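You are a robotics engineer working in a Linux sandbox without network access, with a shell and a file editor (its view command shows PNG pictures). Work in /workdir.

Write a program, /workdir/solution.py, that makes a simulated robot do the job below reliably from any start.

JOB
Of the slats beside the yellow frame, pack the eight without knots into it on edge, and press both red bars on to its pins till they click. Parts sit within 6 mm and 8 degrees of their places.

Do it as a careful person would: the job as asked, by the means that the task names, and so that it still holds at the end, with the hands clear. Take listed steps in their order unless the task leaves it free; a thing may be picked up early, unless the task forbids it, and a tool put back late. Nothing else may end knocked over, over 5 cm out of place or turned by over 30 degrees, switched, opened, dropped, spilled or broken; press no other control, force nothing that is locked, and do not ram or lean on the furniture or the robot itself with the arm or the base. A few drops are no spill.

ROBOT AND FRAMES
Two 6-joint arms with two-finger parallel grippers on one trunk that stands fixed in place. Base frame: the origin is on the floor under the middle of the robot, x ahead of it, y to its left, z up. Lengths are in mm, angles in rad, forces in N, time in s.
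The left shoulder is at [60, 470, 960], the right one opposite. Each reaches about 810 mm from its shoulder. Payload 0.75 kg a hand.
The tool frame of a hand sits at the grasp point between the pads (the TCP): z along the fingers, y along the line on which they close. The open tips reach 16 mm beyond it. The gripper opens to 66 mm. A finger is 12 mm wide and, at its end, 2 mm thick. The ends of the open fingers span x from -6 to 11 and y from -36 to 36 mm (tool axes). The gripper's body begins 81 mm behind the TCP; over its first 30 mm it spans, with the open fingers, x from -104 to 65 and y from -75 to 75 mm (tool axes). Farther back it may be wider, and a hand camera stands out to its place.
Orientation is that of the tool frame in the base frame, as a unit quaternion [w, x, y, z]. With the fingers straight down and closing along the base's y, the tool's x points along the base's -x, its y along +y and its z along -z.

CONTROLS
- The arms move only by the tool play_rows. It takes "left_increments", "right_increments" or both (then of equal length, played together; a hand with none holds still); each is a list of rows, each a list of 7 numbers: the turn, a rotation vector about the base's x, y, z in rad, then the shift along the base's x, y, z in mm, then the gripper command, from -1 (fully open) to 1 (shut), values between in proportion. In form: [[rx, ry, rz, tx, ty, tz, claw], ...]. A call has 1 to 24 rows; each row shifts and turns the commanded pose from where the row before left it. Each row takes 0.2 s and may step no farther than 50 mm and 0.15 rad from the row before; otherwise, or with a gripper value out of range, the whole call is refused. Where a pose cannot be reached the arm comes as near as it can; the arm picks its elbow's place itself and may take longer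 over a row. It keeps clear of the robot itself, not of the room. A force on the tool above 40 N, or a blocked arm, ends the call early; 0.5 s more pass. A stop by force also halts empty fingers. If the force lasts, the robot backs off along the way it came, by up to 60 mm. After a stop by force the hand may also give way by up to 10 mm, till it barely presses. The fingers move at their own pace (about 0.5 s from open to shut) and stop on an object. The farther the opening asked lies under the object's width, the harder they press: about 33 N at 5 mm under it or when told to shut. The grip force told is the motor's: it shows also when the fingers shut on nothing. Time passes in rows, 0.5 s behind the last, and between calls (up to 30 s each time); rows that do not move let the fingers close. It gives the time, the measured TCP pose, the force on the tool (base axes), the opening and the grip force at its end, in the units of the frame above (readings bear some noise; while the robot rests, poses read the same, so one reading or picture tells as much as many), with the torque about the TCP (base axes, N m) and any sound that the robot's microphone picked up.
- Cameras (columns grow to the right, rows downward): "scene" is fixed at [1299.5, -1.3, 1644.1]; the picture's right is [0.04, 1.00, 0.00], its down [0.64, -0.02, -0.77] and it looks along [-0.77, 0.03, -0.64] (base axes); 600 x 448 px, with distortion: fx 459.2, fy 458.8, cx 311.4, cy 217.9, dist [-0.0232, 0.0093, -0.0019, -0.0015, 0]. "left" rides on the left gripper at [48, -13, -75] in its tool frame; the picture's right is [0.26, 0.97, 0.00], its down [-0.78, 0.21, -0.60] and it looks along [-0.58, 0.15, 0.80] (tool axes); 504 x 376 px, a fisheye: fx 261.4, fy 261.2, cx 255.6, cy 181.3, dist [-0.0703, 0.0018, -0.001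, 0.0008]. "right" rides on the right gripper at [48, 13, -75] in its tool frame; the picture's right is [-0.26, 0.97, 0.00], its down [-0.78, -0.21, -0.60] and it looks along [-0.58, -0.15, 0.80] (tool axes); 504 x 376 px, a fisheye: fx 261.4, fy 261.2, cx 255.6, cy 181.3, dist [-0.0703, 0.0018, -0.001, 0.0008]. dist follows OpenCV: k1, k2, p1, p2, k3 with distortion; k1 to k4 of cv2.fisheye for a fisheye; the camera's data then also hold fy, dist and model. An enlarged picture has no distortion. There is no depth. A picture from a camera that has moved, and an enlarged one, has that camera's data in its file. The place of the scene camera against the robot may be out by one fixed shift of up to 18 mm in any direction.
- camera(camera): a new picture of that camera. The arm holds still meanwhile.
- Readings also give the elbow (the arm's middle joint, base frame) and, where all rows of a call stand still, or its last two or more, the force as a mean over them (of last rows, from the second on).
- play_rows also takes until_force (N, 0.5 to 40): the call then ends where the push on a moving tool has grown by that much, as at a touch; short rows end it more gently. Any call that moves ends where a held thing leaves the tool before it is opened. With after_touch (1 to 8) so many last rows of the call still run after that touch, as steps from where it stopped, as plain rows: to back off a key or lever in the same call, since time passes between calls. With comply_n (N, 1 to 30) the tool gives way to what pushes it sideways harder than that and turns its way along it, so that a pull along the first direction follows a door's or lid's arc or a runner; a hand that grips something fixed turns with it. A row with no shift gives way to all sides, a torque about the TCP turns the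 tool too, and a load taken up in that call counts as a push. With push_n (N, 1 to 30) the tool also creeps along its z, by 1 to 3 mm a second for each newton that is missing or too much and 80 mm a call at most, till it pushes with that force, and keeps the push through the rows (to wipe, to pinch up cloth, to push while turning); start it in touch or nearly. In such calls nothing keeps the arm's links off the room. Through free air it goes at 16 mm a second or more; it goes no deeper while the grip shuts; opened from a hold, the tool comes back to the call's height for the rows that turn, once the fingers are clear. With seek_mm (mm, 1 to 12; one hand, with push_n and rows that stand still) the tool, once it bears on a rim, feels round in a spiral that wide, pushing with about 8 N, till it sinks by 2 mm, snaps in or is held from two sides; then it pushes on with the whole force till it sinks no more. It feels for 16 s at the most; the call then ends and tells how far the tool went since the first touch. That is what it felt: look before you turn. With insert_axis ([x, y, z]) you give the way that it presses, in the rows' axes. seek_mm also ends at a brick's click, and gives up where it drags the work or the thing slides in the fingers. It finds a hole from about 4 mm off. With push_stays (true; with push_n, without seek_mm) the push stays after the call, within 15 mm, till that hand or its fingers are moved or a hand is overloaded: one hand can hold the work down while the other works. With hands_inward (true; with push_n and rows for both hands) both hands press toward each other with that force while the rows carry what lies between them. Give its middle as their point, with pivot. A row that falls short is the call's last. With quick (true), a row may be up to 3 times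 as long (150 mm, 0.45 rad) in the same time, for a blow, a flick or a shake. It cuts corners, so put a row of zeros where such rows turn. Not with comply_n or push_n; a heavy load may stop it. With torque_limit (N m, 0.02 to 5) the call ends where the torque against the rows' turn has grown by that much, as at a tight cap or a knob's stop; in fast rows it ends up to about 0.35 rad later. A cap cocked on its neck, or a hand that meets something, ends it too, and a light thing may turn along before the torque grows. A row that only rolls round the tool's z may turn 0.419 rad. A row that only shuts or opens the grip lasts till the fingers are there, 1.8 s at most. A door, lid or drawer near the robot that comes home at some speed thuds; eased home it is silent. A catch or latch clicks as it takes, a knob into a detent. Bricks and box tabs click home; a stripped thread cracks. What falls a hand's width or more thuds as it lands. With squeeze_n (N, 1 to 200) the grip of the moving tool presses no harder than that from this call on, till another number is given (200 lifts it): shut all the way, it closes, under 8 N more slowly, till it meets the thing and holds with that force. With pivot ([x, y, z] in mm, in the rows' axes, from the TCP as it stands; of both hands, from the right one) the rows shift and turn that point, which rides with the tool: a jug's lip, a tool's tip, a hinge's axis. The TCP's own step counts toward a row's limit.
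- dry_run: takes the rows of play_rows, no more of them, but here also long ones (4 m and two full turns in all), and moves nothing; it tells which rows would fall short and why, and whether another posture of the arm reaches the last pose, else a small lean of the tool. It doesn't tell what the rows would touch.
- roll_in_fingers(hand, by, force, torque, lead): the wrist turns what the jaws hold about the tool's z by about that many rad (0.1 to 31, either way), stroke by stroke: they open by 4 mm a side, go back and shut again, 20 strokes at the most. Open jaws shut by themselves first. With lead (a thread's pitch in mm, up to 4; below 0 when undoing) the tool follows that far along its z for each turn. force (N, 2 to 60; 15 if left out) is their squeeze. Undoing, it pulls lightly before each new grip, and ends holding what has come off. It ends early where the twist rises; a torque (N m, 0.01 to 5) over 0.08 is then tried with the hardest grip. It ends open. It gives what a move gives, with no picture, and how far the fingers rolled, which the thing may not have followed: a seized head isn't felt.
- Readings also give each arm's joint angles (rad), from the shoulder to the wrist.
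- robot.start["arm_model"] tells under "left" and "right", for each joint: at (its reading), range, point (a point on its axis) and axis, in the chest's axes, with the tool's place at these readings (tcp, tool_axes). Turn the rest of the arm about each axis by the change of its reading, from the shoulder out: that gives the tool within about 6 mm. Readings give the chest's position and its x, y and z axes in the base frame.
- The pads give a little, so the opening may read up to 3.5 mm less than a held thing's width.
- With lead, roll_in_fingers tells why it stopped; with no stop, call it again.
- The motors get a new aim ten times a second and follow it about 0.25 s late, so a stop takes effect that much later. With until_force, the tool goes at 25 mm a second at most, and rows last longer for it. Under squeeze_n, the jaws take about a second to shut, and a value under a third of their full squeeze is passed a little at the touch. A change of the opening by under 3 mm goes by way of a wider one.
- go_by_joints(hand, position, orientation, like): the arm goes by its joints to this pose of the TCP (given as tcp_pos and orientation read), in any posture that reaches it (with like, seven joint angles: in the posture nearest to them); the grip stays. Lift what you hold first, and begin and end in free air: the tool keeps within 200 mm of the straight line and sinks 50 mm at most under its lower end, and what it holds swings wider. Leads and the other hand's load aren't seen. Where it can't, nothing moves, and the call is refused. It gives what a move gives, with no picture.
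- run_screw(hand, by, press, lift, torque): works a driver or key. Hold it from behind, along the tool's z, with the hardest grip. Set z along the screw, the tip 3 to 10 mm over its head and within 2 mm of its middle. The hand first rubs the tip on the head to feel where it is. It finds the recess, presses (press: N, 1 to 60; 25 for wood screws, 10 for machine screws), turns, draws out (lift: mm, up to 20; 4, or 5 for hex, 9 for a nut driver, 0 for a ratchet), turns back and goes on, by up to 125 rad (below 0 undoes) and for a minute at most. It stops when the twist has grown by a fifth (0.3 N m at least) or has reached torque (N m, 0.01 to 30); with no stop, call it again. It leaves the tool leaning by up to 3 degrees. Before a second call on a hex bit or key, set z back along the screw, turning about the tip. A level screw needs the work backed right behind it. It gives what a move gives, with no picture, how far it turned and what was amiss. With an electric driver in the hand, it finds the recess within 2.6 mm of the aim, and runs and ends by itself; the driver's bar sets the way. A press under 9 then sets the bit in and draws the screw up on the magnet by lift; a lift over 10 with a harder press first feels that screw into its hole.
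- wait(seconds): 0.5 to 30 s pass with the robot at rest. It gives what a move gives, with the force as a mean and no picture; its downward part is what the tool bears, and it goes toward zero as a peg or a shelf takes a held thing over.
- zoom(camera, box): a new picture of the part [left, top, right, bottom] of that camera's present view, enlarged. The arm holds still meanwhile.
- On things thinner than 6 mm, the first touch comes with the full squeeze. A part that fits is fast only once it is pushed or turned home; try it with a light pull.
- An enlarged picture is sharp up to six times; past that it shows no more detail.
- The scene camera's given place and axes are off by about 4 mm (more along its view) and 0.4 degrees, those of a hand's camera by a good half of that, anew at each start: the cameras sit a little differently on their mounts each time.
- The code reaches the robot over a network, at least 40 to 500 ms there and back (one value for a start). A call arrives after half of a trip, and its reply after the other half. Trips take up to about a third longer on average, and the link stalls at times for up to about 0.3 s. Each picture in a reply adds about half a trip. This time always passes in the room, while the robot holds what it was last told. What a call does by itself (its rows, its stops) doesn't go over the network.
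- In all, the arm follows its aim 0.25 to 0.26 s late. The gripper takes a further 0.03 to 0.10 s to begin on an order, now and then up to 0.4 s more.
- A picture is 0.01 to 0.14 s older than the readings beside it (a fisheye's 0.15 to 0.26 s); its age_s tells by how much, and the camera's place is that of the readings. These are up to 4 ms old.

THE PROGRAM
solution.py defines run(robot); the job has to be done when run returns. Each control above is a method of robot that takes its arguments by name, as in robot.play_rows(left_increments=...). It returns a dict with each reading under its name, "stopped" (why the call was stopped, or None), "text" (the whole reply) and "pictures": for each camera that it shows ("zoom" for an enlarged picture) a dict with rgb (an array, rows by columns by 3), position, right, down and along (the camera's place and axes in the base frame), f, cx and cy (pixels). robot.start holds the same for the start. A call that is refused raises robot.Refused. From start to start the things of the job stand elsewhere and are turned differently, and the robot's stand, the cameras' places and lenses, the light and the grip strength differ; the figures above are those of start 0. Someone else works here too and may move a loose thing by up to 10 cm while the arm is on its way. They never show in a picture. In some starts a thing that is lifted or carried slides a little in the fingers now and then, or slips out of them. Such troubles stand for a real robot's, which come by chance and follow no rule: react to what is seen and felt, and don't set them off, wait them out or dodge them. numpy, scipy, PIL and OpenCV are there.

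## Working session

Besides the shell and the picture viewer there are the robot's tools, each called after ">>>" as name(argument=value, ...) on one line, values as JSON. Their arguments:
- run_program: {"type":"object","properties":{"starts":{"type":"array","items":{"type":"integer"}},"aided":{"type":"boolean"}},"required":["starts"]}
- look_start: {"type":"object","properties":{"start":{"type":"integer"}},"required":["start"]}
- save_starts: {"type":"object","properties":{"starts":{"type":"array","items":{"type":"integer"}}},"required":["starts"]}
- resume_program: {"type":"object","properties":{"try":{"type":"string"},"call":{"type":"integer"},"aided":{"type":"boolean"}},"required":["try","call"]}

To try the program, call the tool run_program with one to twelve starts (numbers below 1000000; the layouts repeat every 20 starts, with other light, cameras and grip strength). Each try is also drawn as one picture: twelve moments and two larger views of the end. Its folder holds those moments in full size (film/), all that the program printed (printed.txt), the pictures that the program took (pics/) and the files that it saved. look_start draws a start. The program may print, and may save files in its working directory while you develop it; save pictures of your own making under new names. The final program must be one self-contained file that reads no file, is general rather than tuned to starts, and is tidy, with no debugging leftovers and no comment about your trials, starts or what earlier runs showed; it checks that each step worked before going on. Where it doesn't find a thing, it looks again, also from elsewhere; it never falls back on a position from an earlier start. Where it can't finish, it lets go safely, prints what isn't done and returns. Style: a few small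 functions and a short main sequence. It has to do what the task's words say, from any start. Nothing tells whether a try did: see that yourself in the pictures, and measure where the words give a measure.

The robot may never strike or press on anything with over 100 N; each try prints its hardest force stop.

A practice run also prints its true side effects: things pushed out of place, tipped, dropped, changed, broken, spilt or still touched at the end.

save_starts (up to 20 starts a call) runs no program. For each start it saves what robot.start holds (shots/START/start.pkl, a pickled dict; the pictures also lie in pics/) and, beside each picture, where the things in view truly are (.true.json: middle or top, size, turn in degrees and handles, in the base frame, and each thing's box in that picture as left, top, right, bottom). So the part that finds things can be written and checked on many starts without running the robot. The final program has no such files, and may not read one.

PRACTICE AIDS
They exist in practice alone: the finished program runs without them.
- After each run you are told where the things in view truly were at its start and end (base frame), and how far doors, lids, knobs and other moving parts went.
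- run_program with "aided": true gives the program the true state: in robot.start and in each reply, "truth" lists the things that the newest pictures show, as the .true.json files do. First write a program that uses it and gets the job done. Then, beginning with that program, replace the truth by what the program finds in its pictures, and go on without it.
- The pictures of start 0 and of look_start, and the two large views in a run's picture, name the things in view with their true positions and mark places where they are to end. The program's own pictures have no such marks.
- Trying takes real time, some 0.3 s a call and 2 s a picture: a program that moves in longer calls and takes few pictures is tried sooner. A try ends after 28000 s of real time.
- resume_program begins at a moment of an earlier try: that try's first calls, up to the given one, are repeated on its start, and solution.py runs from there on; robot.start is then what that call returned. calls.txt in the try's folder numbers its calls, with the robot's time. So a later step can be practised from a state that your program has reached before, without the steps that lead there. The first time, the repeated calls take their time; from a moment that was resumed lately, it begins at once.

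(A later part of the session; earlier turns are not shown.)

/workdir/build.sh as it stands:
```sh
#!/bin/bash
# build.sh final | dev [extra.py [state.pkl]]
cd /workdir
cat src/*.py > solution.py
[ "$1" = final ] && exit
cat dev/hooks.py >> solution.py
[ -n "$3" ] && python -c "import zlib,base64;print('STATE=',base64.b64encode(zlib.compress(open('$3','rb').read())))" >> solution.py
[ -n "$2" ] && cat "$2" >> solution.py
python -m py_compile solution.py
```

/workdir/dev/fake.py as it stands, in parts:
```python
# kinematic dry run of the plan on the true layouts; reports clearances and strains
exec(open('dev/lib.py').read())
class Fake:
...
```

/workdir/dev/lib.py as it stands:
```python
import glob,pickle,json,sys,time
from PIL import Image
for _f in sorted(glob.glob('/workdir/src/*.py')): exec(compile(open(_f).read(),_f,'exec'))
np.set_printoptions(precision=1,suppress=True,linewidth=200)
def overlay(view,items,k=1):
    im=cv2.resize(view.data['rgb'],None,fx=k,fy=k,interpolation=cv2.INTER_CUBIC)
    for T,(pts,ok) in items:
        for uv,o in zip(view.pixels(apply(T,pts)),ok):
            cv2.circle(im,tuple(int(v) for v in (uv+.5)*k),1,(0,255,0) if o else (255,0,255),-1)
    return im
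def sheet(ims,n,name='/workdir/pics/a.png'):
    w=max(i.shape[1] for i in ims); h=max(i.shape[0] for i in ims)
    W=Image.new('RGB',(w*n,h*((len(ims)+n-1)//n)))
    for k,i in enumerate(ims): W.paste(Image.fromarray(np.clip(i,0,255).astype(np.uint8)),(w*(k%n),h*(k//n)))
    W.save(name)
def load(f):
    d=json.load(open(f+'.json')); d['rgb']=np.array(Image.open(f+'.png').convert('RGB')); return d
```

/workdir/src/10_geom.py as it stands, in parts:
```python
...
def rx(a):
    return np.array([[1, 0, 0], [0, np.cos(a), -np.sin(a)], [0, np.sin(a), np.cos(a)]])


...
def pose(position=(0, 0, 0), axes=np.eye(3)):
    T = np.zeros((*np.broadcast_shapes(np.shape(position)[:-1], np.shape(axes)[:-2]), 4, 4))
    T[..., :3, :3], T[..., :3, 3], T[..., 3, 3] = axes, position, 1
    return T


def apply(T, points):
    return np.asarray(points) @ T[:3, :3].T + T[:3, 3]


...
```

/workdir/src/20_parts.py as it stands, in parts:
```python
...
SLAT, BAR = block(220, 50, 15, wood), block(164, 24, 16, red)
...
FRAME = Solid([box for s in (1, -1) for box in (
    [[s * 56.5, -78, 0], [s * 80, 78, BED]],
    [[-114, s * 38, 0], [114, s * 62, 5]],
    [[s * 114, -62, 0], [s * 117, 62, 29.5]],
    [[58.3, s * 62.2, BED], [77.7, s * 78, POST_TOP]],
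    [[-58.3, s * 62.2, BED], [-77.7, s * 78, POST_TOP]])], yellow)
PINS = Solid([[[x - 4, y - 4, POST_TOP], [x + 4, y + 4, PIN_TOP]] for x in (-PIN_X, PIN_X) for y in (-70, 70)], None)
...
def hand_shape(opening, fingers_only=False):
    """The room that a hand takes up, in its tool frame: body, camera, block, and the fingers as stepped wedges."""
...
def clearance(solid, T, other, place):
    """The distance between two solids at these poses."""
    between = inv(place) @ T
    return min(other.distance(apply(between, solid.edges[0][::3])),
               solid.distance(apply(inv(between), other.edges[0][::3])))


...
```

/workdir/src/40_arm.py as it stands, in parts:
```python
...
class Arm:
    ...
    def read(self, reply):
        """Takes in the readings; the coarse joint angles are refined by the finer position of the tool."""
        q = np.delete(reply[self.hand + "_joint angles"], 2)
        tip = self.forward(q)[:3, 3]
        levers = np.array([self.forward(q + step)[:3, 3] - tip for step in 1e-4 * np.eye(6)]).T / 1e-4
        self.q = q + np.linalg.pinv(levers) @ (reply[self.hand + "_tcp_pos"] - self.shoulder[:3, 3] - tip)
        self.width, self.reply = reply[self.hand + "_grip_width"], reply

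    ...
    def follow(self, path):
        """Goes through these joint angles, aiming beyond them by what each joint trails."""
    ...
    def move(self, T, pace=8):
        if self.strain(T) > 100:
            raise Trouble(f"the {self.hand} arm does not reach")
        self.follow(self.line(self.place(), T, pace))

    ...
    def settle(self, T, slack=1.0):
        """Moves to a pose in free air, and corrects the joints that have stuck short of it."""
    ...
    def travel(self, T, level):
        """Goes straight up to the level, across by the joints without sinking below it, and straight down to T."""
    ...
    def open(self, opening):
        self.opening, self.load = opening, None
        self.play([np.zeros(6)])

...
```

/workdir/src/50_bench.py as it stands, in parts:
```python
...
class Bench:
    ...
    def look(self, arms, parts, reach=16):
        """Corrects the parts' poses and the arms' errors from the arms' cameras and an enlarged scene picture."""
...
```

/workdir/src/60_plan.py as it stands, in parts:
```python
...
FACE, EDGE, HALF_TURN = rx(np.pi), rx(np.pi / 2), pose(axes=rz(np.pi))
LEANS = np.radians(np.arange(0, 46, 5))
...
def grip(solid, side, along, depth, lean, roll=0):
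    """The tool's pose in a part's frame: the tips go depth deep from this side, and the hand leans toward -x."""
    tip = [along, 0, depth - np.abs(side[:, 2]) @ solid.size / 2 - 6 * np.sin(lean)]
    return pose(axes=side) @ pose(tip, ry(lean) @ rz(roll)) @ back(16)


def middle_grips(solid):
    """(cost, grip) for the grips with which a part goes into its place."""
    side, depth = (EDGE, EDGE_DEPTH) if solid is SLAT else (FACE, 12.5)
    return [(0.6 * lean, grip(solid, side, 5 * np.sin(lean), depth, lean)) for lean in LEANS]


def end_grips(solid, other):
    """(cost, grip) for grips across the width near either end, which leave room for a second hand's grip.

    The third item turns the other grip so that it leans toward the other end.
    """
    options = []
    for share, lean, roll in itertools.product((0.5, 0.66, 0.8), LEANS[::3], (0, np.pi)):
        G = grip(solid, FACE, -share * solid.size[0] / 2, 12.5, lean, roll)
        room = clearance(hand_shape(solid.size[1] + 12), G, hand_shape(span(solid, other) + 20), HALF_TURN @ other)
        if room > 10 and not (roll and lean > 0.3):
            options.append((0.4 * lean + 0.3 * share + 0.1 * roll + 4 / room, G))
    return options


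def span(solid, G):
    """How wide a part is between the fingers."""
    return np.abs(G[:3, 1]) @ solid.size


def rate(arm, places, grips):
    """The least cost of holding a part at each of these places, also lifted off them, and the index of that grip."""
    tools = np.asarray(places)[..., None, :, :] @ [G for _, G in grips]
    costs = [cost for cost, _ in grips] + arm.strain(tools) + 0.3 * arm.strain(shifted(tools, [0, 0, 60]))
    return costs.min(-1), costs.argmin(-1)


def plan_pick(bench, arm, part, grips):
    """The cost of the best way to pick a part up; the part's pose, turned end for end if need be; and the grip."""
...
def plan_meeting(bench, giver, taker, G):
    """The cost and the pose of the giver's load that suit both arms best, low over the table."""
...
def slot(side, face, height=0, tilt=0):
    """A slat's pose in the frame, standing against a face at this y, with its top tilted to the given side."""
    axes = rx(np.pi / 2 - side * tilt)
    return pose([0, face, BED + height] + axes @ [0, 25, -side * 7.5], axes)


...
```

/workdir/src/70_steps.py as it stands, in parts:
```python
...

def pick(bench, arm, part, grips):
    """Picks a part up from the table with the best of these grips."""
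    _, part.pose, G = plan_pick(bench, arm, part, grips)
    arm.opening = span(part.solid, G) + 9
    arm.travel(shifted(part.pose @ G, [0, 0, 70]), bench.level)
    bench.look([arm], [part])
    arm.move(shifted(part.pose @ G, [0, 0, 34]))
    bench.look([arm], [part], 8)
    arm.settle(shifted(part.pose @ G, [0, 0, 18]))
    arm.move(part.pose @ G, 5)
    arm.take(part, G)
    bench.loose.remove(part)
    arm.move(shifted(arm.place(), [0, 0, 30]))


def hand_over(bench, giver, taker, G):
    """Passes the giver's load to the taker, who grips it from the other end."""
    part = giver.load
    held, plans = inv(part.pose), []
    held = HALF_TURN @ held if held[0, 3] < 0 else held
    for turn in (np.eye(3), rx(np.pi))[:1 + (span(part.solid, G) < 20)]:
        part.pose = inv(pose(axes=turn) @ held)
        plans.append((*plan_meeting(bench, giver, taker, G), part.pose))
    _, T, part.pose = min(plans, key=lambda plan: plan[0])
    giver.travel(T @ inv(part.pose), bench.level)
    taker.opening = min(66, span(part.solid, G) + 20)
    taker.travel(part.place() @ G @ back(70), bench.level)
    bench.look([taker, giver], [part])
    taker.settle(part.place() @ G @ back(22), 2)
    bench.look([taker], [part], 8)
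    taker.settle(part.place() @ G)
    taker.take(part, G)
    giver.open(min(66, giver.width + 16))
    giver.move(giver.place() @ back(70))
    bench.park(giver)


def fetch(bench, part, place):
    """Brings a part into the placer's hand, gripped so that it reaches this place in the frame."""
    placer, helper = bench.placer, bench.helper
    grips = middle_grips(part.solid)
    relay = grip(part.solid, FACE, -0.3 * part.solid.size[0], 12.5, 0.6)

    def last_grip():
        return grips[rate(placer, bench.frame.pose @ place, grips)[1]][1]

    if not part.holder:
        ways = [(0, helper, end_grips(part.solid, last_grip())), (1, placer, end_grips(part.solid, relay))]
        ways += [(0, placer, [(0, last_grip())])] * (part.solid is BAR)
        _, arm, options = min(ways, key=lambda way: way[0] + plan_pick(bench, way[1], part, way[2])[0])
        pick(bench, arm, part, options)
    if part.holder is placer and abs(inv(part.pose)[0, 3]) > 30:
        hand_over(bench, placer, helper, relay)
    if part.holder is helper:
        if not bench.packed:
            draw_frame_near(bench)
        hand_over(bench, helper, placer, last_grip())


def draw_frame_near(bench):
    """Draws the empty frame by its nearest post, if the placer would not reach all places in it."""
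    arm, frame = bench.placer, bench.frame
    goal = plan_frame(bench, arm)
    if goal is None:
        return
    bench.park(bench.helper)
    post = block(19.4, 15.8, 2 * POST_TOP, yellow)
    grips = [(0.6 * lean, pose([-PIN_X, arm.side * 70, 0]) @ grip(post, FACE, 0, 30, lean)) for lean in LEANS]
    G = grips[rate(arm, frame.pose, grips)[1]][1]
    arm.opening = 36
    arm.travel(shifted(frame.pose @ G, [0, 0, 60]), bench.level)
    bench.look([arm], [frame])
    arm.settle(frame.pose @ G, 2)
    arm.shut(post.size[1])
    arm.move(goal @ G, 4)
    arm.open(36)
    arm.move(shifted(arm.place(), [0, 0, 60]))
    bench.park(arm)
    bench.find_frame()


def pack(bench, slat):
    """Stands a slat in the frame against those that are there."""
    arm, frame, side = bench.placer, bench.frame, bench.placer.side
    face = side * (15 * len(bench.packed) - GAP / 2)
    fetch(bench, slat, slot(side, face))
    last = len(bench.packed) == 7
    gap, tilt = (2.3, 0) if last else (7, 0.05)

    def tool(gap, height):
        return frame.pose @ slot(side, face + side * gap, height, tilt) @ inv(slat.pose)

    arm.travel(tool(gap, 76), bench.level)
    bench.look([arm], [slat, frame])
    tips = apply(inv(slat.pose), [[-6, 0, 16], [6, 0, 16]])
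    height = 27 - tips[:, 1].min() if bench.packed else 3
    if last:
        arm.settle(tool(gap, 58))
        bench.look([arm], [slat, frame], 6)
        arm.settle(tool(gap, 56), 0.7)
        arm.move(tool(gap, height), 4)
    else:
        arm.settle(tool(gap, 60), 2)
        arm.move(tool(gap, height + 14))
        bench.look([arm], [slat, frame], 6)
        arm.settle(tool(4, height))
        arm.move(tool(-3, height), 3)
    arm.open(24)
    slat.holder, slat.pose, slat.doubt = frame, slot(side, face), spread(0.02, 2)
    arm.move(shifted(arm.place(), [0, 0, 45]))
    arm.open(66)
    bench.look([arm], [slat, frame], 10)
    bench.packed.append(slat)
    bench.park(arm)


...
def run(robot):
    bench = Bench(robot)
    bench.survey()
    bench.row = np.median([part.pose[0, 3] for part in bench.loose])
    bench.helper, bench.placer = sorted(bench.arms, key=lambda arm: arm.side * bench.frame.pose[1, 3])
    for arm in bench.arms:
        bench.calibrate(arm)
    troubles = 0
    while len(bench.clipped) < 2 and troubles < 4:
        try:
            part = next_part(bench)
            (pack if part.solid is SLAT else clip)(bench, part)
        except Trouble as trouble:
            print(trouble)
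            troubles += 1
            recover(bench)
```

```bash
cd /workdir && cat > dev/t11.py <<'E'
exec(open('dev/lib.py').read())
for lean in LEANS:
    other=grip(BAR,FACE,5*np.sin(lean),12.5,lean)
    out=[]
    for share, l, roll in itertools.product((0.5, 0.66, 0.8), LEANS[::3], (0, np.pi)):
        G = grip(BAR, FACE, -share * BAR.size[0] / 2, 12.5, l, roll)
        room = clearance(hand_shape(BAR.size[1] + 12), G, hand_shape(span(BAR, other) + 20), HALF_TURN @ other)
        if room>10: out.append(f'{share}/{np.degrees(l):.0f}{"f" if roll else ""}:{room:.0f}')
    print(round(np.degrees(lean)),*out)
E
python dev/t11.py
```

```text
0 0.66/45f:15 0.8/45:12 0.8/45f:23
5 0.66/45f:18 0.8/45:21 0.8/45f:26
10 0.5/45f:14 0.66/45:18 0.66/45f:23 0.8/45:29 0.8/45f:32
15 0.5/45:13 0.5/45f:20 0.66/45:26 0.66/45f:31 0.8/45:37 0.8/45f:42
20 0.5/45:21 0.5/45f:28 0.66/45:33 0.66/45f:41 0.8/30:16 0.8/30f:13 0.8/45:45 0.8/45f:52
25 0.5/45:28 0.5/45f:28 0.66/30:13 0.66/30f:13 0.66/45:41 0.66/45f:41 0.8/30:24 0.8/30f:23 0.8/45:52 0.8/45f:52
30 0.5/30f:12 0.5/45:28 0.5/45f:28 0.66/30:22 0.66/30f:23 0.66/45:41 0.66/45f:41 0.8/30:33 0.8/30f:33 0.8/45:52 0.8/45f:52
35 0.5/30:18 0.5/30f:22 0.5/45:28 0.5/45f:28 0.66/30:31 0.66/30f:33 0.66/45:41 0.66/45f:41 0.8/15:17 0.8/30:43 0.8/30f:43 0.8/45:52 0.8/45f:52
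40 0.5/30:27 0.5/30f:27 0.5/45:28 0.5/45f:28 0.66/15:15 0.66/30:40 0.66/30f:40 0.66/45:41 0.66/45f:41 0.8/15:26 0.8/15f:12 0.8/30:51 0.8/30f:51 0.8/45:52 0.8/45f:52
45 0.5/15:11 0.5/30:27 0.5/30f:27 0.5/45:28 0.5/45f:28 0.66/15:24 0.66/15f:13 0.66/30:40 0.66/30f:40 0.66/45:41 0.66/45f:41 0.8/15:35 0.8/15f:21 0.8/30:51 0.8/30f:51 0.8/45:52 0.8/45f:52
```

```bash
cd /workdir && python - <<'E'
import re
p='src/60_plan.py'; s=open(p).read()
a=s.index('def end_grips'); b=s.index('def span')
s=s[:a]+'''def second_grip(solid, first, grips):
    """The cost and the best of these grips for a second hand, which comes from the other end than the first."""
    hand, options = hand_shape(solid.size[1] + 12), []
    for cost, G in grips:
        room = clearance(hand, first, hand_shape(span(solid, G) + 20), HALF_TURN @ G)
        options.append((cost + (4 / room if room > 10 else 110 - room), G))
    return min(options, key=lambda option: option[0])


def end_grips(solid, then):
    """(cost, grip) for grips across the width near an end, with the cost of one of the grips that then follow."""
    options = []
    for share, lean, roll in itertools.product((0.5, 0.66, 0.8), LEANS[::3], (0, np.pi)):
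        G = grip(solid, FACE, -share * solid.size[0] / 2, 12.5, lean, roll)
        if not (roll and lean > 0.3):
            options.append((0.4 * lean + 0.3 * share + 0.1 * roll + second_grip(solid, G, then)[0], G))
    return options


'''+s[b:]
s=s.replace('''    options = []
    for T, (cost, G) in itertools.product((part.pose, part.pose @ HALF_TURN), grips):
        room = min(clearance(hand, T @ G, solid, bench.frame.pose) for solid in (FRAME, PINS))
        options.append((rate(arm, T, [(cost, G)])[0] + 0.3 * max(0, 8 - room), T, G))
''','''    around = [(FRAME, bench.frame.pose), (PINS, bench.frame.pose)]
    around += [(one.solid, one.pose) for one in bench.loose if 0 < norm(one.pose[:3, 3] - part.pose[:3, 3]) < 250]
    options = []
    for T, (cost, G) in itertools.product((part.pose, part.pose @ HALF_TURN), grips):
        cost = rate(arm, T, [(cost, G)])[0]
        room = min(clearance(hand, T @ G, *one) for one in around) if cost < 100 else 0
        options.append((cost + 0.2 * max(0, 8 - room) + 2 * max(0, 1 - room), T, G))
''')
open(p,'w').write(s)

p='src/70_steps.py'; s=open(p).read()
s=s.replace('''def hand_over(bench, giver, taker, G):
    """Passes the giver's load to the taker, who grips it from the other end."""
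    part = giver.load
    held, plans = inv(part.pose), []
    held = HALF_TURN @ held if held[0, 3] < 0 else held
    for turn in (np.eye(3), rx(np.pi))[:1 + (span(part.solid, G) < 20)]:
        part.pose = inv(pose(axes=turn) @ held)
        plans.append((*plan_meeting(bench, giver, taker, G), part.pose))
    _, T, part.pose = min(plans, key=lambda plan: plan[0])
''','''def hand_over(bench, giver, taker, grips):
    """Passes the giver's load to the taker, who takes it with one of these grips from the other end."""
    part = giver.load
    held, plans = inv(part.pose), []
    held = HALF_TURN @ held if held[0, 3] > 0 else held
    for turn in (np.eye(3), rx(np.pi))[:1 + (span(part.solid, grips[0][1]) < 20)]:
        cost, G = second_grip(part.solid, pose(axes=turn) @ held, grips)
        part.pose = inv(HALF_TURN @ pose(axes=turn) @ held)
        more, T = plan_meeting(bench, giver, taker, G)
        plans.append((cost + more, T, G, part.pose))
    _, T, G, part.pose = min(plans, key=lambda plan: plan[0])
''')
a=s.index("    grips = middle_grips(part.solid)\n"); b=s.index("def draw_frame_near")
s=s[:a]+'''    relay = [(0, grip(part.solid, FACE, -0.3 * part.solid.size[0], 12.5, 0.6))]

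    def last_grips():
        return [(min(rate(placer, bench.frame.pose @ place, [(cost, G)])[0], 50 + cost), G)
                for cost, G in middle_grips(part.solid)]

    if not part.holder:
        ways = [(helper, end_grips(part.solid, last_grips())),
                (placer, end_grips(part.solid, [(1 + min(cost for cost, _ in last_grips()), relay[0][1])]))]
        ways += [(placer, last_grips())] * (part.solid is BAR)
        plans = [(*plan_pick(bench, arm, part, grips), arm) for arm, grips in ways]
        _, part.pose, G, arm = min(plans, key=lambda plan: plan[0])
        pick(bench, arm, part, G)
    if part.holder is placer and abs(inv(part.pose)[0, 3]) > 30:
        hand_over(bench, placer, helper, relay)
    if part.holder is helper:
        if not bench.packed:
            draw_frame_near(bench)
        hand_over(bench, helper, placer, last_grips())


'''+s[b:]
s=s.replace('''def pick(bench, arm, part, grips):
    """Picks a part up from the table with the best of these grips."""
    _, part.pose, G = plan_pick(bench, arm, part, grips)
''','''def pick(bench, arm, part, G):
    """Picks a part up from the table with this grip."""
''')
a=s.index("    last = len(bench.packed) == 7"); b=s.index("    arm.open(24)")
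s=s[:a]+'''    last = len(bench.packed) == 7
    gap, tilt = (5.5, -0.35) if last else (7, 0.05)

    def tool(gap, height, tilt=tilt):
        return frame.pose @ slot(side, face + side * gap, height, tilt) @ inv(slat.pose)

    arm.travel(tool(gap, 76), bench.level)
    bench.look([arm], [slat, frame])
    tips = apply(inv(slat.pose), [[-6, 0, 16], [6, 0, 16]])
    height = 27 - tips[:, 1].min() if bench.packed else 3
    if last:
        arm.settle(tool(gap - 2, 58))
        bench.look([arm], [slat, frame], 6)
        arm.settle(tool(gap, 55))
        arm.move(tool(gap, 44), 3)
        bench.look([arm], [slat, frame], 6)
        arm.move(tool(0, 44), 2)
        bench.look([arm], [slat, frame], 6)
        arm.move(tool(0.5, 37, -0.15), 3)
        bench.look([arm], [slat, frame], 6)
        arm.move(tool(1, height, 0), 4)
        bench.look([arm], [slat, frame], 6)
    else:
        arm.settle(tool(gap, 60), 2)
        arm.move(tool(gap, height + 14))
        bench.look([arm], [slat, frame], 6)
        arm.settle(tool(4, height))
        arm.move(tool(-3, height), 3)
'''+s[b:]
s=s.replace("troubles < 4","troubles < 6")
open(p,'w').write(s)
E
(python dev/fake.py 16 10 4 > /tmp/f1.txt 2>&1 & python dev/fake.py 12 17 8 > /tmp/f2.txt 2>&1; wait); cat /tmp/f1.txt /tmp/f2.txt
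```

```text
16 1006 36 {'strain': (-0.9, 'pack7.travel'), 'q4': (0.58, 'calibrate0.travel'), 'q5': (0.27, 'hand_over6.travel'), 'q2': (0.47, 'pack7.travel'), 'z': (1.87, 'pick6.move'), 'hf': (19.75, 'calibrate0.travel'), 'hh': (19.7, 'hand_over7.settle'), 'hl': (36.89, 'hand_over8.travel')}
    r55/0 l66/34 ('drag', array([-40., -80.]), -6) re2/25 r55/0 l66/34 re2/20 l88/15 re1/15 r55/0 l66/34 re1/15 r55/0 l66/34 re1/10 l55/0 re1/10 l73/0 re0/5 l55/0 re0/5 r2/30 l54/15 r4/45
10 1001 33 {'strain': (-0.71, 'pack7.travel'), 'q4': (0.5, 'take8.shut'), 'q5': (0.13, 'pick4.travel'), 'q2': (0.44, 'pack7.travel'), 'z': (1.93, 'take3.shut'), 'hf': (13.03, 'take0.shut'), 'hh': (24.74, 'hand_over8.move'), 'hl': (38.25, 'hand_over2.travel')}
    l73/0 r66/34 ('drag', array([-60.,  80.]), 11) le2/30 l55/0 r66/34 le2/25 l55/0 r66/34 le2/20 r88/15 le2/20 l73/0 r66/34 le1/15 r88/0 le1/10 r73/0 le1/10 r88/0 le1/10 l4/45 r66/15 l3/40
4 904 30 {'strain': (-0.43, 'calibrate0.travel'), 'q4': (0.38, 'calibrate0.travel'), 'q5': (0.29, 'hand_over2.travel'), 'q2': (1.06, 'pack7.travel'), 'z': (1.71, 'take4.shut'), 'hf': (6.53, 'take1.shut'), 'hh': (20.93, 'take8.shut'), 'hl': (14.76, 'hand_over0.travel')}
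    l55/0 r66/34 le0/5 r55/0 le1/10 l55/0 r66/34 le0/0 r73/0 le0/0 l55/15 r66/34 le0/0 r88/0 le0/0 l55/0 r66/34 le0/0 r88/0 le0/0 l1/10 r66/45 l0/5
12 972 37 {'strain': (-0.29, 'pick8.move'), 'q4': (0.53, 'park0.travel'), 'q5': (0.46, 'pack0.travel'), 'q2': (0.93, 'hand_over4.travel'), 'z': (1.95, 'take2.shut'), 'hf': (21.24, 'hand_over4.travel'), 'hh': (20.93, 'hand_over8.settle'), 'hl': (22.77, 'hand_over0.travel')}
    r55/0 l66/34 ('drag', array([ -60., -100.]), 0) re0/5 r55/0 l66/34 re0/0 r55/0 l66/34 re0/0 l88/0 re0/0 r55/0 l66/34 re0/0 l73/0 re0/0 l88/0 re0/0 l88/0 re0/0 r1/10 l66/45 r0/5
17 968 33 {'strain': (-0.27, 'pick1.move'), 'q4': (0.51, 'take1.shut'), 'q5': (0.3, 'hand_over1.travel'), 'q2': (1.01, 'clip8.move'), 'z': (1.55, 'pick1.move'), 'hf': (13.43, 'pick1.move'), 'hh': (20.9, 'hand_over8.settle'), 'hl': (16.95, 'hand_over0.travel')}
    l55/0 r66/34 ('drag', array([-80., 120.]), 6) le0/5 l88/15 r66/34 le0/0 l55/0 r66/34 le0/0 r88/0 le0/0 l55/0 r66/34 le0/0 r73/0 le0/0 r88/0 le0/0 r88/0 le0/0 l1/10 r66/45 l0/5
8 916 31 {'strain': (-0.4, 'calibrate0.travel'), 'q4': (0.39, 'calibrate0.travel'), 'q5': (0.29, 'hand_over2.travel'), 'q2': (0.98, 'pack7.travel'), 'z': (1.92, 'take4.shut'), 'hf': (9.49, 'pick0.move'), 'hh': (24.24, 'take8.shut'), 'hl': (9.76, 'hand_over0.travel')}
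    l55/0 r66/34 le1/10 r73/0 le0/5 l55/0 r66/34 le0/0 r73/0 le0/0 l55/0 r66/34 le0/0 r73/0 le0/0 l55/0 r66/34 le0/0 r88/0 le0/0 l1/15 r66/30 l2/25
```

```bash
cd /workdir && python - <<'E'
p='src/70_steps.py'; s=open(p).read()
s=s.replace('''    fetch(bench, slat, slot(side, face))
    last = len(bench.packed) == 7
    gap, tilt = (5.5, -0.35) if last else (7, 0.05)
''','''    last = len(bench.packed) == 7
    gap, tilt = (5.5, -0.33) if last else (7, 0.05)
    fetch(bench, slat, slot(side, face, 0, tilt))
''')
open(p,'w').write(s)
E
python dev/fake.py 16 10 | cut -c1-200; ./build.sh dev
```

```text
16 1011 28 {'strain': (-0.32, 'pick8.travel'), 'q4': (0.58, 'calibrate0.travel'), 'q5': (0.27, 'hand_over6.travel'), 'q2': (0.81, 'hand_over3.travel'), 'z': (1.87, 'pick6.move'), 'hf': (19.75, 'calibr
    r55/0 l66/34 ('drag', array([-40., -80.]), -6) re2/20 r55/0 l66/34 re2/20 l88/15 re1/15 r55/0 l66/34 re1/10 r55/0 l66/34 re0/5 l55/0 re1/10 l73/0 re0/5 l55/0 re2/25 r2/30 l54/15 r4/45
10 1004 29 {'strain': (-0.65, 'calibrate0.travel'), 'q4': (0.5, 'take8.shut'), 'q5': (0.13, 'pick4.travel'), 'q2': (0.6, 'hand_over1.travel'), 'z': (1.91, 'pick4.move'), 'hf': (13.03, 'take0.shut'), '
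    l73/0 r66/34 ('drag', array([-60.,  80.]), 11) le2/25 l55/0 r66/34 le2/20 l55/0 r66/34 le2/20 r88/15 le1/15 l73/0 r66/34 le1/10 r88/0 le1/10 r73/0 le1/10 r88/0 le2/25 l4/45 r66/15 l3/40
```

>>> run_program(starts=[1,13,5,16], aided=true)

```text
start 1: the program ran to its end; ended at 891 s after 410 calls; force stops 0; side effects: clean on the floor; picture: runs/011_start1/film.png
truly, at the start (base frame, mm): pack frame middle [460.0, 77.0, 840.0], turned -89.0 degrees; clean short slat middle [444.0, 223.0, 807.0], turned 6.0 degrees; clean short slat middle [437.0, 313.0, 807.0], turned 2.0 degrees; clean short slat middle [426.0, 474.0, 807.0], turned 1.0 degrees; clean short slat middle [434.0, 541.0, 807.0], turned 0.0 degrees; clean short slat middle [424.0, -49.0, 807.0], turned -2.0 degrees; clean short slat middle [416.0, -207.0, 807.0], turned 6.0 degrees; clean short slat middle [402.0, -292.0, 807.0], turned -3.0 degrees; clean short slat middle [382.0, -387.0, 807.0], turned 5.0 degrees; keeper bar middle [453.0, 623.0, 808.0], turned 171.0 degrees; keeper bar middle [365.0, -473.0, 808.0], turned -163.0 degrees; knotty short slat middle [403.0, -130.0, 807.0], turned 1.0 degrees; meter on key middle [578.0, -170.0, 825.0], slid to -0.0 (shut 0.0, open 2.0); rubber stamp middle [580.0, -260.0, 839.0], turned -82.0 degrees; moisture meter middle [610.0, -170.0, 813.0], turned -90.0 degrees; knotty short slat middle [403.0, 392.0, 807.0], turned 0.0 degrees
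truly, at the end (base frame, mm): pack frame middle [460.0, 77.0, 840.0], turned -89.0 degrees; clean short slat middle [463.0, 22.0, 841.0], turned 1.0 degrees; clean short slat middle [462.0, 52.0, 841.0], turned 1.0 degrees; clean short slat middle [426.0, 474.0, 807.0], turned 1.0 degrees; clean short slat middle [434.0, 541.0, 807.0], turned 0.0 degrees; clean short slat middle [459.0, 37.0, 841.0], turned -179.0 degrees; clean short slat middle [55.0, 277.0, 25.0], turned -25.0 degrees; clean short slat middle [402.0, -292.0, 807.0], turned -3.0 degrees; clean short slat middle [382.0, -387.0, 807.0], turned 5.0 degrees; keeper bar middle [453.0, 623.0, 808.0], turned 171.0 degrees; keeper bar middle [365.0, -473.0, 808.0], turned -163.0 degrees; knotty short slat middle [403.0, 392.0, 807.0], turned 0.0 degrees; wood crumb middle [584.0, 462.0, 802.0], turned -68.0 degrees; sanding block middle [600.0, -485.0, 815.0], turned -6.0 degrees; ink pad middle [620.0, -370.0, 808.0], turned -90.0 degrees; rubber stamp middle [580.0, -260.0, 839.0], turned -82.0 degrees
truly, parts that move: meter on key slides from 0 (shut) to 2 (open) mm: -0 at the start, -0 to -0 on the way, -0 at the end
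a part slipped out of the left hand
a part slipped out of the left hand
a part is not where it was expected
a part is not where it was expected
a part is not where it was expected
a part slipped out of the left hand

start 13: the program ran to its end; ended at 1311 s after 573 calls; force stops 0; side effects: clean is still touched; picture: runs/011_start13/film.png
truly, at the start (base frame, mm): pack frame middle [543.0, 0.0, 840.0], turned -89.0 degrees; clean short slat middle [486.0, 124.0, 807.0], turned -1.0 degrees; clean short slat middle [521.0, 211.0, 807.0], turned 5.0 degrees; clean short slat middle [497.0, 375.0, 807.0], turned -3.0 degrees; clean short slat middle [490.0, 461.0, 807.0], turned 1.0 degrees; clean short slat middle [496.0, -144.0, 807.0], turned -8.0 degrees; clean short slat middle [520.0, -314.0, 807.0], turned -1.0 degrees; clean short slat middle [507.0, -389.0, 807.0], turned -4.0 degrees; clean short slat middle [516.0, -480.0, 807.0], turned -2.0 degrees; keeper bar middle [461.0, 572.0, 808.0], turned 21.0 degrees; keeper bar middle [499.0, -558.0, 808.0], turned 164.0 degrees; knotty short slat middle [503.0, -230.0, 807.0], turned 1.0 degrees; meter on key middle [678.0, -270.0, 825.0], slid to -0.0 (shut 0.0, open 2.0); rubber stamp middle [680.0, -360.0, 839.0], turned -82.0 degrees; moisture meter middle [710.0, -270.0, 813.0], turned -90.0 degrees; ink pad middle [720.0, -470.0, 808.0], turned -90.0 degrees
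truly, at the end (base frame, mm): pack frame middle [498.0, -76.0, 840.0], turned -91.0 degrees; clean short slat middle [498.0, -51.0, 841.0], turned 179.0 degrees; clean short slat middle [500.0, -81.0, 841.0], turned 179.0 degrees; clean short slat middle [342.0, -396.0, 1005.0], turned -180.0 degrees; clean short slat middle [490.0, 461.0, 807.0], turned 1.0 degrees; clean short slat middle [500.0, -21.0, 841.0], turned -1.0 degrees; clean short slat middle [497.0, -36.0, 841.0], turned -1.0 degrees; clean short slat middle [498.0, -66.0, 841.0], turned -1.0 degrees; clean short slat middle [498.0, -115.0, 839.0], turned 179.0 degrees; keeper bar middle [461.0, 572.0, 808.0], turned 21.0 degrees; keeper bar middle [499.0, -558.0, 808.0], turned 164.0 degrees; knotty short slat middle [503.0, 292.0, 807.0], turned 0.0 degrees; knotty short slat middle [503.0, -230.0, 807.0], turned 1.0 degrees; rubber stamp middle [680.0, -360.0, 839.0], turned -82.0 degrees; wood crumb middle [684.0, 361.0, 802.0], turned -68.0 degrees; meter on key middle [678.0, -270.0, 825.0], slid to -0.0 (shut 0.0, open 2.0)
truly, parts that move: meter on key slides from 0 (shut) to 2 (open) mm: -0 at the start, -0 to -0 on the way, -0 at the end
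a part is not where it was expected
a part is not where it was expected
a part is not where it was expected
a part is not where it was expected
a part is not where it was expected
a part is not where it was expected

start 5: the program ran to its end; ended at 1516 s after 727 calls; force stops 0; side effects: keeper is still touched; picture: runs/011_start5/film.png
truly, at the start (base frame, mm): pack frame middle [529.0, 79.0, 840.0], turned -87.0 degrees; clean short slat middle [513.0, 228.0, 807.0], turned -1.0 degrees; clean short slat middle [509.0, 310.0, 807.0], turned 4.0 degrees; clean short slat middle [490.0, 463.0, 807.0], turned 2.0 degrees; clean short slat middle [484.0, 553.0, 807.0], turned 5.0 degrees; clean short slat middle [505.0, -48.0, 807.0], turned 0.0 degrees; clean short slat middle [512.0, -224.0, 807.0], turned -1.0 degrees; clean short slat middle [518.0, -297.0, 807.0], turned -2.0 degrees; clean short slat middle [502.0, -376.0, 807.0], turned 0.0 degrees; keeper bar middle [470.0, 647.0, 808.0], turned -19.0 degrees; keeper bar middle [550.0, -509.0, 808.0], turned -123.0 degrees; knotty short slat middle [503.0, -130.0, 807.0], turned 1.0 degrees; knotty short slat middle [503.0, 392.0, 807.0], turned 0.0 degrees; meter on key middle [678.0, -170.0, 825.0], slid to -0.0 (shut 0.0, open 2.0); rubber stamp middle [680.0, -260.0, 839.0], turned -82.0 degrees; moisture meter middle [710.0, -170.0, 813.0], turned -90.0 degrees
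truly, at the end (base frame, mm): pack frame middle [494.0, 152.0, 840.0], turned -85.0 degrees; clean short slat middle [500.0, 98.0, 841.0], turned 5.0 degrees; clean short slat middle [498.0, 113.0, 841.0], turned 5.0 degrees; clean short slat middle [495.0, 143.0, 841.0], turned -175.0 degrees; clean short slat middle [494.0, 158.0, 841.0], turned -175.0 degrees; clean short slat middle [495.0, 128.0, 841.0], turned -175.0 degrees; clean short slat middle [493.0, 173.0, 841.0], turned -175.0 degrees; clean short slat middle [490.0, 188.0, 841.0], turned -175.0 degrees; clean short slat middle [489.0, 203.0, 841.0], turned 5.0 degrees; keeper bar middle [562.0, 158.0, 875.0], turned -85.0 degrees; keeper bar middle [333.0, 401.0, 1018.0], turned -180.0 degrees; knotty short slat middle [503.0, 392.0, 807.0], turned 0.0 degrees; knotty short slat middle [503.0, -130.0, 807.0], turned 1.0 degrees; wood crumb middle [684.0, 462.0, 802.0], turned -68.0 degrees; rubber stamp middle [680.0, -260.0, 839.0], turned -82.0 degrees; ink pad middle [720.0, -370.0, 808.0], turned -90.0 degrees
truly, parts that move: meter on key slides from 0 (shut) to 2 (open) mm: -0 at the start, -0 to -0 on the way, -0 at the end
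a part is not where it was expected
a part is not where it was expected
a part is not where it was expected
a part is not where it was expected
a part is not where it was expected
a part is not where it was expected

start 16: the program ran to its end; ended at 1453 s after 708 calls; force stops 0; side effects: keeper is still touched; picture: runs/011_start16/film.png
truly, at the start (base frame, mm): pack frame middle [546.0, -60.0, 840.0], turned -96.0 degrees; clean short slat middle [584.0, 78.0, 807.0], turned -2.0 degrees; clean short slat middle [535.0, 173.0, 807.0], turned -2.0 degrees; clean short slat middle [488.0, 336.0, 807.0], turned 0.0 degrees; clean short slat middle [518.0, 418.0, 807.0], turned 1.0 degrees; clean short slat middle [486.0, -211.0, 807.0], turned -1.0 degrees; clean short slat middle [479.0, -356.0, 807.0], turned 0.0 degrees; clean short slat middle [486.0, -431.0, 807.0], turned 1.0 degrees; clean short slat middle [502.0, -507.0, 807.0], turned -4.0 degrees; keeper bar middle [501.0, 490.0, 808.0], turned 2.0 degrees; keeper bar middle [500.0, -627.0, 808.0], turned 50.0 degrees; knotty short slat middle [503.0, -280.0, 807.0], turned 1.0 degrees; knotty short slat middle [503.0, 242.0, 807.0], turned 0.0 degrees
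truly, at the end (base frame, mm): pack frame middle [498.0, -125.0, 840.0], turned -98.0 degrees; clean short slat middle [503.0, -101.0, 841.0], turned 172.0 degrees; clean short slat middle [498.0, -131.0, 841.0], turned 172.0 degrees; clean short slat middle [496.0, -161.0, 841.0], turned 172.0 degrees; clean short slat middle [490.0, -177.0, 841.0], turned -8.0 degrees; clean short slat middle [508.0, -72.0, 841.0], turned -8.0 degrees; clean short slat middle [506.0, -87.0, 841.0], turned 172.0 degrees; clean short slat middle [502.0, -116.0, 841.0], turned 172.0 degrees; clean short slat middle [497.0, -146.0, 841.0], turned 172.0 degrees; keeper bar middle [501.0, 490.0, 808.0], turned 2.0 degrees; keeper bar middle [338.0, -411.0, 1014.0], turned 180.0 degrees; knotty short slat middle [503.0, -280.0, 807.0], turned 1.0 degrees; knotty short slat middle [503.0, 242.0, 807.0], turned 0.0 degrees; rubber stamp middle [680.0, -410.0, 839.0], turned -82.0 degrees; meter on key middle [678.0, -320.0, 825.0], slid to -0.0 (shut 0.0, open 2.0); moisture meter middle [710.0, -320.0, 813.0], turned -90.0 degrees
truly, parts that move: meter on key slides from 0 (shut) to 2 (open) mm: -0 at the start, -0 to -0 on the way, -0 at the end
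a part is not where it was expected
a part is not where it was expected
a part is not where it was expected
a part is not where it was expected
a part is not where it was expected
a part is not where it was expected
```

```bash
cd /workdir; for s in 1 13 5 16; do echo "=== $s"; grep -B1 -E "TROUBLE" runs/011_start$s/log.txt | grep -v '^--' | cut -c1-210; done
```

```text
=== 1
  49  121.1 REPLY play_rows stopped in row 11 (left hand): the held thing left the tool; the commanded pose is now the measured one ['stopped in row 11 (left hand): the held thing left the tool; the commanded p
  49  121.1 TROUBLE hand_over a part slipped out of the left hand
  79  185.2 REPLY play_rows stopped in row 10 (left hand): the held thing left the tool; the commanded pose is now the measured one ['stopped in row 10 (left hand): the held thing left the tool; the commanded p
  79  185.2 TROUBLE hand_over a part slipped out of the left hand
 308  643.5 look038 hand_over l 0.42/119 0.81/62 0.70/218 cam [-0.5 -0.5  0.5 -8.   0.3 -4.2] slat[0. 0. 0. 0. 0. 0.]
 308  643.5 TROUBLE hand_over a part is not where it was expected
 334  710.8 look040 hand_over l 0.40/129 0.62/218 cam [-0.3 -0.1  0.  11.7  0.4 -1.8] slat[0. 0. 0. 0. 0. 0.]
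 334  710.8 TROUBLE hand_over a part is not where it was expected
 357  774.0 look041 hand_over l 0.24/119 0.74/65 0.67/216 cam [-0.  -5.6 -0.1 -7.4 -0.6 -4. ] slat[0. 0. 0. 0. 0. 0.]
 357  774.0 TROUBLE hand_over a part is not where it was expected
 392  865.1 REPLY play_rows stopped in row 7 (left hand): the held thing left the tool; the commanded pose is now the measured one ['heard: thud', 'stopped in row 7 (left hand): the held thing left the tool; th
 392  865.1 TROUBLE pack a part slipped out of the left hand
=== 13
 419  929.4      truth [ 1. 55. 41.]0/90 [-1.7 40.  41. ]0/90 [-0.4 25.  41. ]0/90 [-0.2 10.  41. ]0/90 [ 2.1 -5.  41. ]0/90 [  0.7 -39.   39. ]0/134
 419  929.4 TROUBLE pack a part is not where it was expected
 472 1050.8      truth [ 1. 55. 41.]0/90 [-1.7 40.  41. ]0/90 [-0.4 25.  41. ]0/90 [-0.2 10.  41. ]0/90 [ 2.1 -5.  41. ]0/90 [  2.5 -26.  118. ]1/93 [  0.7 -39.   39. ]0/134
 472 1050.8 TROUBLE pack a part is not where it was expected
 493 1105.5      truth [ 1. 55. 41.]0/90 [-1.7 40.  41. ]0/90 [-0.4 25.  41. ]0/90 [-0.2 10.  41. ]0/90 [ 2.1 -5.  41. ]0/90 [  1.5 -28.  117. ]1/93 [  0.7 -39.   39. ]0/134
 493 1105.5 TROUBLE pack a part is not where it was expected
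 514 1162.3      truth [ 1. 55. 41.]0/90 [-1.7 40.  41. ]0/90 [-0.4 25.  41. ]0/90 [-0.2 10.  41. ]0/90 [ 2.1 -5.  41. ]0/90 [  1.5 -27.  117. ]1/93 [  0.7 -39.   39. ]0/134
 514 1162.3 TROUBLE pack a part is not where it was expected
 535 1222.4      truth [ 1. 55. 41.]0/90 [-1.7 40.  41. ]0/90 [-0.4 25.  41. ]0/90 [-0.2 10.  41. ]0/90 [ 2.1 -5.  41. ]0/90 [  0.5 -28.  115. ]1/93 [  0.7 -39.   39. ]0/134
 535 1222.4 TROUBLE pack a part is not where it was expected
 556 1278.7      truth [ 1. 55. 41.]0/90 [-1.7 40.  41. ]0/90 [-0.4 25.  41. ]0/90 [-0.2 10.  41. ]0/90 [ 2.1 -5.  41. ]0/90 [  0.5 -28.  116. ]1/93 [  0.7 -39.   39. ]0/134
 556 1278.7 TROUBLE pack a part is not where it was expected
=== 5
 605 1249.5      truth [  1.3 -54.3  41. ]0/90 [  0.6 -39.2  41. ]0/90 [ -1.1 -24.   41. ]0/90 [ 0.2 -9.1 41. ]0/90 [68.3  0.1 75. ]-90/0 [-66.1   1.8 110. ]-90/1 [ 0.5  6.  41. ]0/90 [ 0.8 21.  41. ]0/90 [-0.8
 605 1249.5 TROUBLE clip a part is not where it was expected
 626 1299.4      truth [  1.3 -54.3  41. ]0/90 [  0.6 -39.2  41. ]0/90 [ -1.1 -24.   41. ]0/90 [ 0.2 -9.1 41. ]0/90 [68.3  0.1 75. ]-90/0 [-68.    2.9 110. ]-90/0 [ 0.5  6.  41. ]0/90 [ 0.8 21.  41. ]0/90 [-0.8
 626 1299.4 TROUBLE clip a part is not where it was expected
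 647 1352.0      truth [  1.3 -54.3  41. ]0/90 [  0.6 -39.2  41. ]0/90 [ -1.1 -24.   41. ]0/90 [ 0.2 -9.1 41. ]0/90 [68.3  0.1 75. ]-90/0 [-68.    2.9 109. ]-90/0 [ 0.5  6.  41. ]0/90 [ 0.8 21.  41. ]0/90 [-0.8
 647 1352.0 TROUBLE clip a part is not where it was expected
 668 1398.5      truth [  1.3 -54.3  41. ]0/90 [  0.6 -39.2  41. ]0/90 [ -1.1 -24.   41. ]0/90 [ 0.2 -9.1 41. ]0/90 [68.3  0.1 75. ]-90/0 [-68.1   1.9 109. ]-90/0 [ 0.5  6.  41. ]0/90 [ 0.8 21.  41. ]0/90 [-0.8
 668 1398.5 TROUBLE clip a part is not where it was expected
 689 1442.5      truth [  1.3 -54.3  41. ]0/90 [  0.6 -39.2  41. ]0/90 [ -1.1 -24.   41. ]0/90 [ 0.2 -9.1 41. ]0/90 [68.3  0.1 75. ]-90/0 [-68.    2.9 108. ]-90/0 [ 0.5  6.  41. ]0/90 [ 0.8 21.  41. ]0/90 [-0.8
 689 1442.5 TROUBLE clip a part is not where it was expected
 710 1490.0      truth [  1.3 -54.3  41. ]0/90 [  0.6 -39.2  41. ]0/90 [ -1.1 -24.   41. ]0/90 [ 0.2 -9.1 41. ]0/90 [68.3  0.1 75. ]-90/0 [-67.    2.9 109. ]-90/0 [ 0.5  6.  41. ]0/90 [ 0.8 21.  41. ]0/90 [-0.8
 710 1490.0 TROUBLE clip a part is not where it was expected
=== 16
 387  799.1 look050 pick r 0.00/83 0.00/58 cam [0. 0. 0. 0. 0. 0.] slat[0. 0. 0. 0. 0. 0.]
 387  799.1 TROUBLE pick a part is not where it was expected
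 607 1228.3      truth [ 2.5 53.9 41. ]0/90 [ 2.6 38.7 41. ]0/90 [ 1.6 24.5 41. ]0/90 [ 2.7  9.5 41. ]0/90 [ 68.7  -0.4 107. ]89/1 [ 0.8 -5.9 41. ]0/90 [  1.9 -20.9  41. ]0/90 [  3.  -35.9  41. ]0/90 [ -0.7 -52
 607 1228.3 TROUBLE clip a part is not where it was expected
 628 1280.3      truth [ 2.5 53.9 41. ]0/90 [ 2.6 38.7 41. ]0/90 [ 1.6 24.5 41. ]0/90 [ 2.7  9.5 41. ]0/90 [ 69.3   2.7 106. ]89/1 [ 0.8 -5.9 41. ]0/90 [  1.9 -20.9  41. ]0/90 [  3.  -35.9  41. ]0/90 [ -0.7 -52
 628 1280.3 TROUBLE clip a part is not where it was expected
 649 1333.9      truth [ 2.5 53.9 41. ]0/90 [ 2.6 38.7 41. ]0/90 [ 1.6 24.5 41. ]0/90 [ 2.7  9.5 41. ]0/90 [ 69.4   1.7 106. ]89/1 [ 0.8 -5.9 41. ]0/90 [  1.9 -20.9  41. ]0/90 [  3.  -35.9  41. ]0/90 [ -0.7 -52
 649 1333.9 TROUBLE clip a part is not where it was expected
 670 1382.3      truth [ 2.5 53.9 41. ]0/90 [ 2.6 38.7 41. ]0/90 [ 1.6 24.5 41. ]0/90 [ 2.7  9.5 41. ]0/90 [ 68.6   0.6 105. ]89/1 [ 0.8 -5.9 41. ]0/90 [  1.9 -20.9  41. ]0/90 [  3.  -35.9  41. ]0/90 [ -0.7 -52
 670 1382.3 TROUBLE clip a part is not where it was expected
 691 1427.2      truth [ 2.5 53.9 41. ]0/90 [ 2.6 38.7 41. ]0/90 [ 1.6 24.5 41. ]0/90 [ 2.7  9.5 41. ]0/90 [ 68.5   1.5 105. ]89/1 [ 0.8 -5.9 41. ]0/90 [  1.9 -20.9  41. ]0/90 [  3.  -35.9  41. ]0/90 [ -0.7 -52
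 691 1427.2 TROUBLE clip a part is not where it was expected
```

```bash
cd /workdir && sed -n '1,200p' runs/011_start1/log.txt | awk '$1>=36 && $1<=110' | cut -c1-330; awk '$1>=375' runs/011_start1/log.txt | cut -c1-420
```

```text
  36   96.5 == pack 0
  36   96.5 == pick 0 left
  40  107.0 look007 pick l 0.95/86 0.83/149 cam [ 0.1  0.1  0.2 -0.6  1.5 -1.5] slat[-0.  -0.1 -0.1  0.2 -0.4  0.1]
  41  109.8   move l [-0.1 -0.1 -0.   1.   0.7  1.1] F [ 1.  -0.7  2.8] w 58.9
  43  109.8 look008 pick l 0.96/83 0.74/141 cam [ 0.1  0.1  0.  -0.6  0.9 -0.5] slat[-0.  -0.   0.   0.1 -0.1  0.1]
  45  112.9   settle l 2 [-0.   0.1  0.1  0.1 -0.1 -0.4]
  46  114.7   move l [-0.1 -0.   0.   0.6 -0.8  1.5] F [ 0.7 -0.7  3.2] w 58.9
  47  116.4   shut l 49.0 32.7 [-0.  -0.1  0.1  0.2  0.1 -0.3]
  48  118.2   move l [ 0.  -0.1  0.2 -0.2  0.2 -0.1] F [ 0.8  0.1 -6.6] w 49.0
  48  118.2 == hand_over 0 left right
  49  121.1 REPLY play_rows stopped in row 11 (left hand): the held thing left the tool; the commanded pose is now the measured one ['stopped in row 11 (left hand): the held thing left the tool; the commanded pose is now the measured one']
  49  121.1 TROUBLE hand_over a part slipped out of the left hand
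  50  121.1    truth cle[403.0, 257.0, 807.0]/1.0/180 cle[437.0, 317.0, 807.0]/1.0/0 cle[426.0, 474.0, 807.0]/1.0/0 cle[434.0, 541.0, 807.0]/0.0/0 cle[424.0, -49.0, 807.0]/-2.0/0 cle[416.0, -207.0, 807.0]/6.0/0 cle[402.0, -292.0, 807.0]/-3.0/0 cle[382.0, -387.0, 807.0]/5.0/0 kee[453.0, 623.0, 808.0]/171.0/0 kee[365.0, -473.0, 80
  51  122.0   open r 66.2 [-0.  -0.1 -0.  -1.5 -0.5 -0.4]
  53  125.0   open l 30.2 [ 0.2 -0.  -0.1  0.2  0.6 -0. ]
  67  139.6 survey [np.int64(8), np.int64(2), 2] [455.3  88.9 804.7] 1.1
  67  139.6 == pack 0
  67  139.6 == pick 0 left
  71  172.5 look009 pick l 0.83/89 0.93/161 cam [-0.1  0.8 -0.8 -3.3 -1.1  0.4] slat[-0.  -0.1  0.   0.6 -0.3  0. ]
  72  175.2   move l [ 0.1 -0.1  0.1  0.4 -1.1  0.7] F [ 0.6 -0.5  3.7] w 59.1
  74  175.2 look010 pick l 0.95/79 0.92/159 cam [ 0.1  0.2  0.   0.1  0.5 -0.3] slat[-0.  -0.1 -0.  -0.2  0.  -0. ]
  75  177.3   settle l 1 [-0.3 -0.2 -0.   0.7 -1.4  1.6]
  76  179.1   move l [-0.2 -0.2  0.1  0.5 -1.5  1.7] F [ 0.7 -1.4  2. ] w 59.1
  77  180.8   shut l 49.0 33.2 [ 0.1 -0.1  0.1  0.   0.  -0.4]
  78  182.6   move l [-0.3 -0.3  0.5  0.4  0.4 -1.3] F [ 1.3  0.1 -6.4] w 49.0
  78  182.6 == hand_over 0 left right
  79  185.2 REPLY play_rows stopped in row 10 (left hand): the held thing left the tool; the commanded pose is now the measured one ['stopped in row 10 (left hand): the held thing left the tool; the commanded pose is now the measured one']
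  79  185.2 TROUBLE hand_over a part slipped out of the left hand
  80  185.2    truth cle[392.0, 255.0, 807.0]/1.0/180 cle[437.0, 317.0, 807.0]/1.0/0 cle[426.0, 474.0, 807.0]/1.0/0 cle[434.0, 541.0, 807.0]/0.0/0 cle[424.0, -49.0, 807.0]/-2.0/0 cle[416.0, -207.0, 807.0]/6.0/0 cle[402.0, -292.0, 807.0]/-3.0/0 cle[382.0, -387.0, 807.0]/5.0/0 kee[453.0, 623.0, 808.0]/171.0/0 kee[365.0, -473.0, 80
  81  186.1   open r 66.2 [-0.   0.4  0.1 -0.9  0.4 -2.7]
  83  189.1   open l 29.6 [ 0.4  0.  -0.5 -0.3  0.9 -0.6]
  97  204.4 survey [np.int64(8), np.int64(2), 2] [455.3  88.9 804.6] 1.1
  97  204.4 == pack 0
  97  204.4 == pick 0 left
 101  238.4 look011 pick l 0.96/67 0.89/161 cam [-0.   0.   0.2  0.6 -0.7  0.7] slat[-0.  -0.1 -0.2 -0.2  0.3 -0.5]
 102  241.0   move l [-0.3 -0.2 -0.1  0.  -1.7  0.9] F [ 0.5 -1.3  2.9] w 58.8
 104  241.0 look012 pick l 0.95/65 0.94/158 cam [ 0.1  0.1 -0.1  0.   0.5 -0.3] slat[-0.  -0.   0.  -0.  -0.1 -0.1]
 107  245.1   settle l 3 [ 0.  -0.2 -0.   0.5 -0.3 -0.8]
 108  246.9   move l [-0.3 -0.  -0.   0.5 -1.6  0.7] F [ 0.4 -0.7  3.1] w 58.8
 109  248.6   shut l 49.5 32.9 [-0.  -0.1 -0.   0.2 -0.  -0.3]
 110  250.4   move l [ 0.1  0.  -0.   0.4  0.4 -0.8] F [ 0.7  0.3 -6. ] w 49.5
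 110  250.4 == hand_over 0 left right
 380  834.3 look042 hand_over l 0.50/125 0.78/67 0.70/221 cam [-0.2 -0.1 -0.  -3.9  0.2 -1. ] slat[ -0.5  -0.8  -0.1 -11.4  -0.   -0. ]
 381  839.1   settle l 1 [ 0.1  0.2 -0.1  0.6  0.3 -0.1]
 383  839.1 look043 hand_over l 0.45/122 0.65/208 cam [-0.3 -0.3 -0.9  5.   0.1 -2.3] slat[-0.1 -0.4  0.   2.3  0.2  0.3]
 385  843.1   settle l 2 [-0.  -0.2  0.1  1.2 -0.2  0.5]
 386  844.3   shut l 14.0 32.8 [-0.1 -0.4 -0.1  0.4  0.   0.1]
 387  845.3   open r 65.0 [-0.2  0.2 -0.  -0.8 -0.3 -3. ]
 388  848.1   move r [-0.2 -0.2  0.  -0.2  0.7  0.8] F [ 1.3  2.3 -2.9] w 65.0
 392  865.1 REPLY play_rows stopped in row 7 (left hand): the held thing left the tool; the commanded pose is now the measured one ['heard: thud', 'stopped in row 7 (left hand): the held thing left the tool; the commanded pose is now the measured one']
 392  865.1 TROUBLE pack a part slipped out of the left hand
 393  865.1    truth cle[463.0, 22.0, 841.0]/1.0/90 cle[462.0, 52.0, 841.0]/1.0/90 cle[426.0, 474.0, 807.0]/1.0/0 cle[434.0, 541.0, 807.0]/0.0/0 cle[459.0, 37.0, 841.0]/-179.0/90 cle[69.0, 150.0, 178.0]/-60.0/14 cle[402.0, -292.0, 807.0]/-3.0/0 cle[382.0, -387.0, 807.0]/5.0/0 kee[453.0, 623.0, 808.0]/171.0/0 kee[365.0, -473.0, 808.0]/-163.0/0 kno[403.0, -130.0, 807.0]/1.0/0
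 394  866.1   open r 65.0 [-0.1  0.1  0.  -0.9 -0.4 -0.4]
 396  869.1   open l 29.8 [-0.1  0.4  0.2 -0.6  0.5 -1.8]
 410  883.0 survey [np.int64(4), np.int64(2), 2] [455.4  88.9 804.9] 1.0
```

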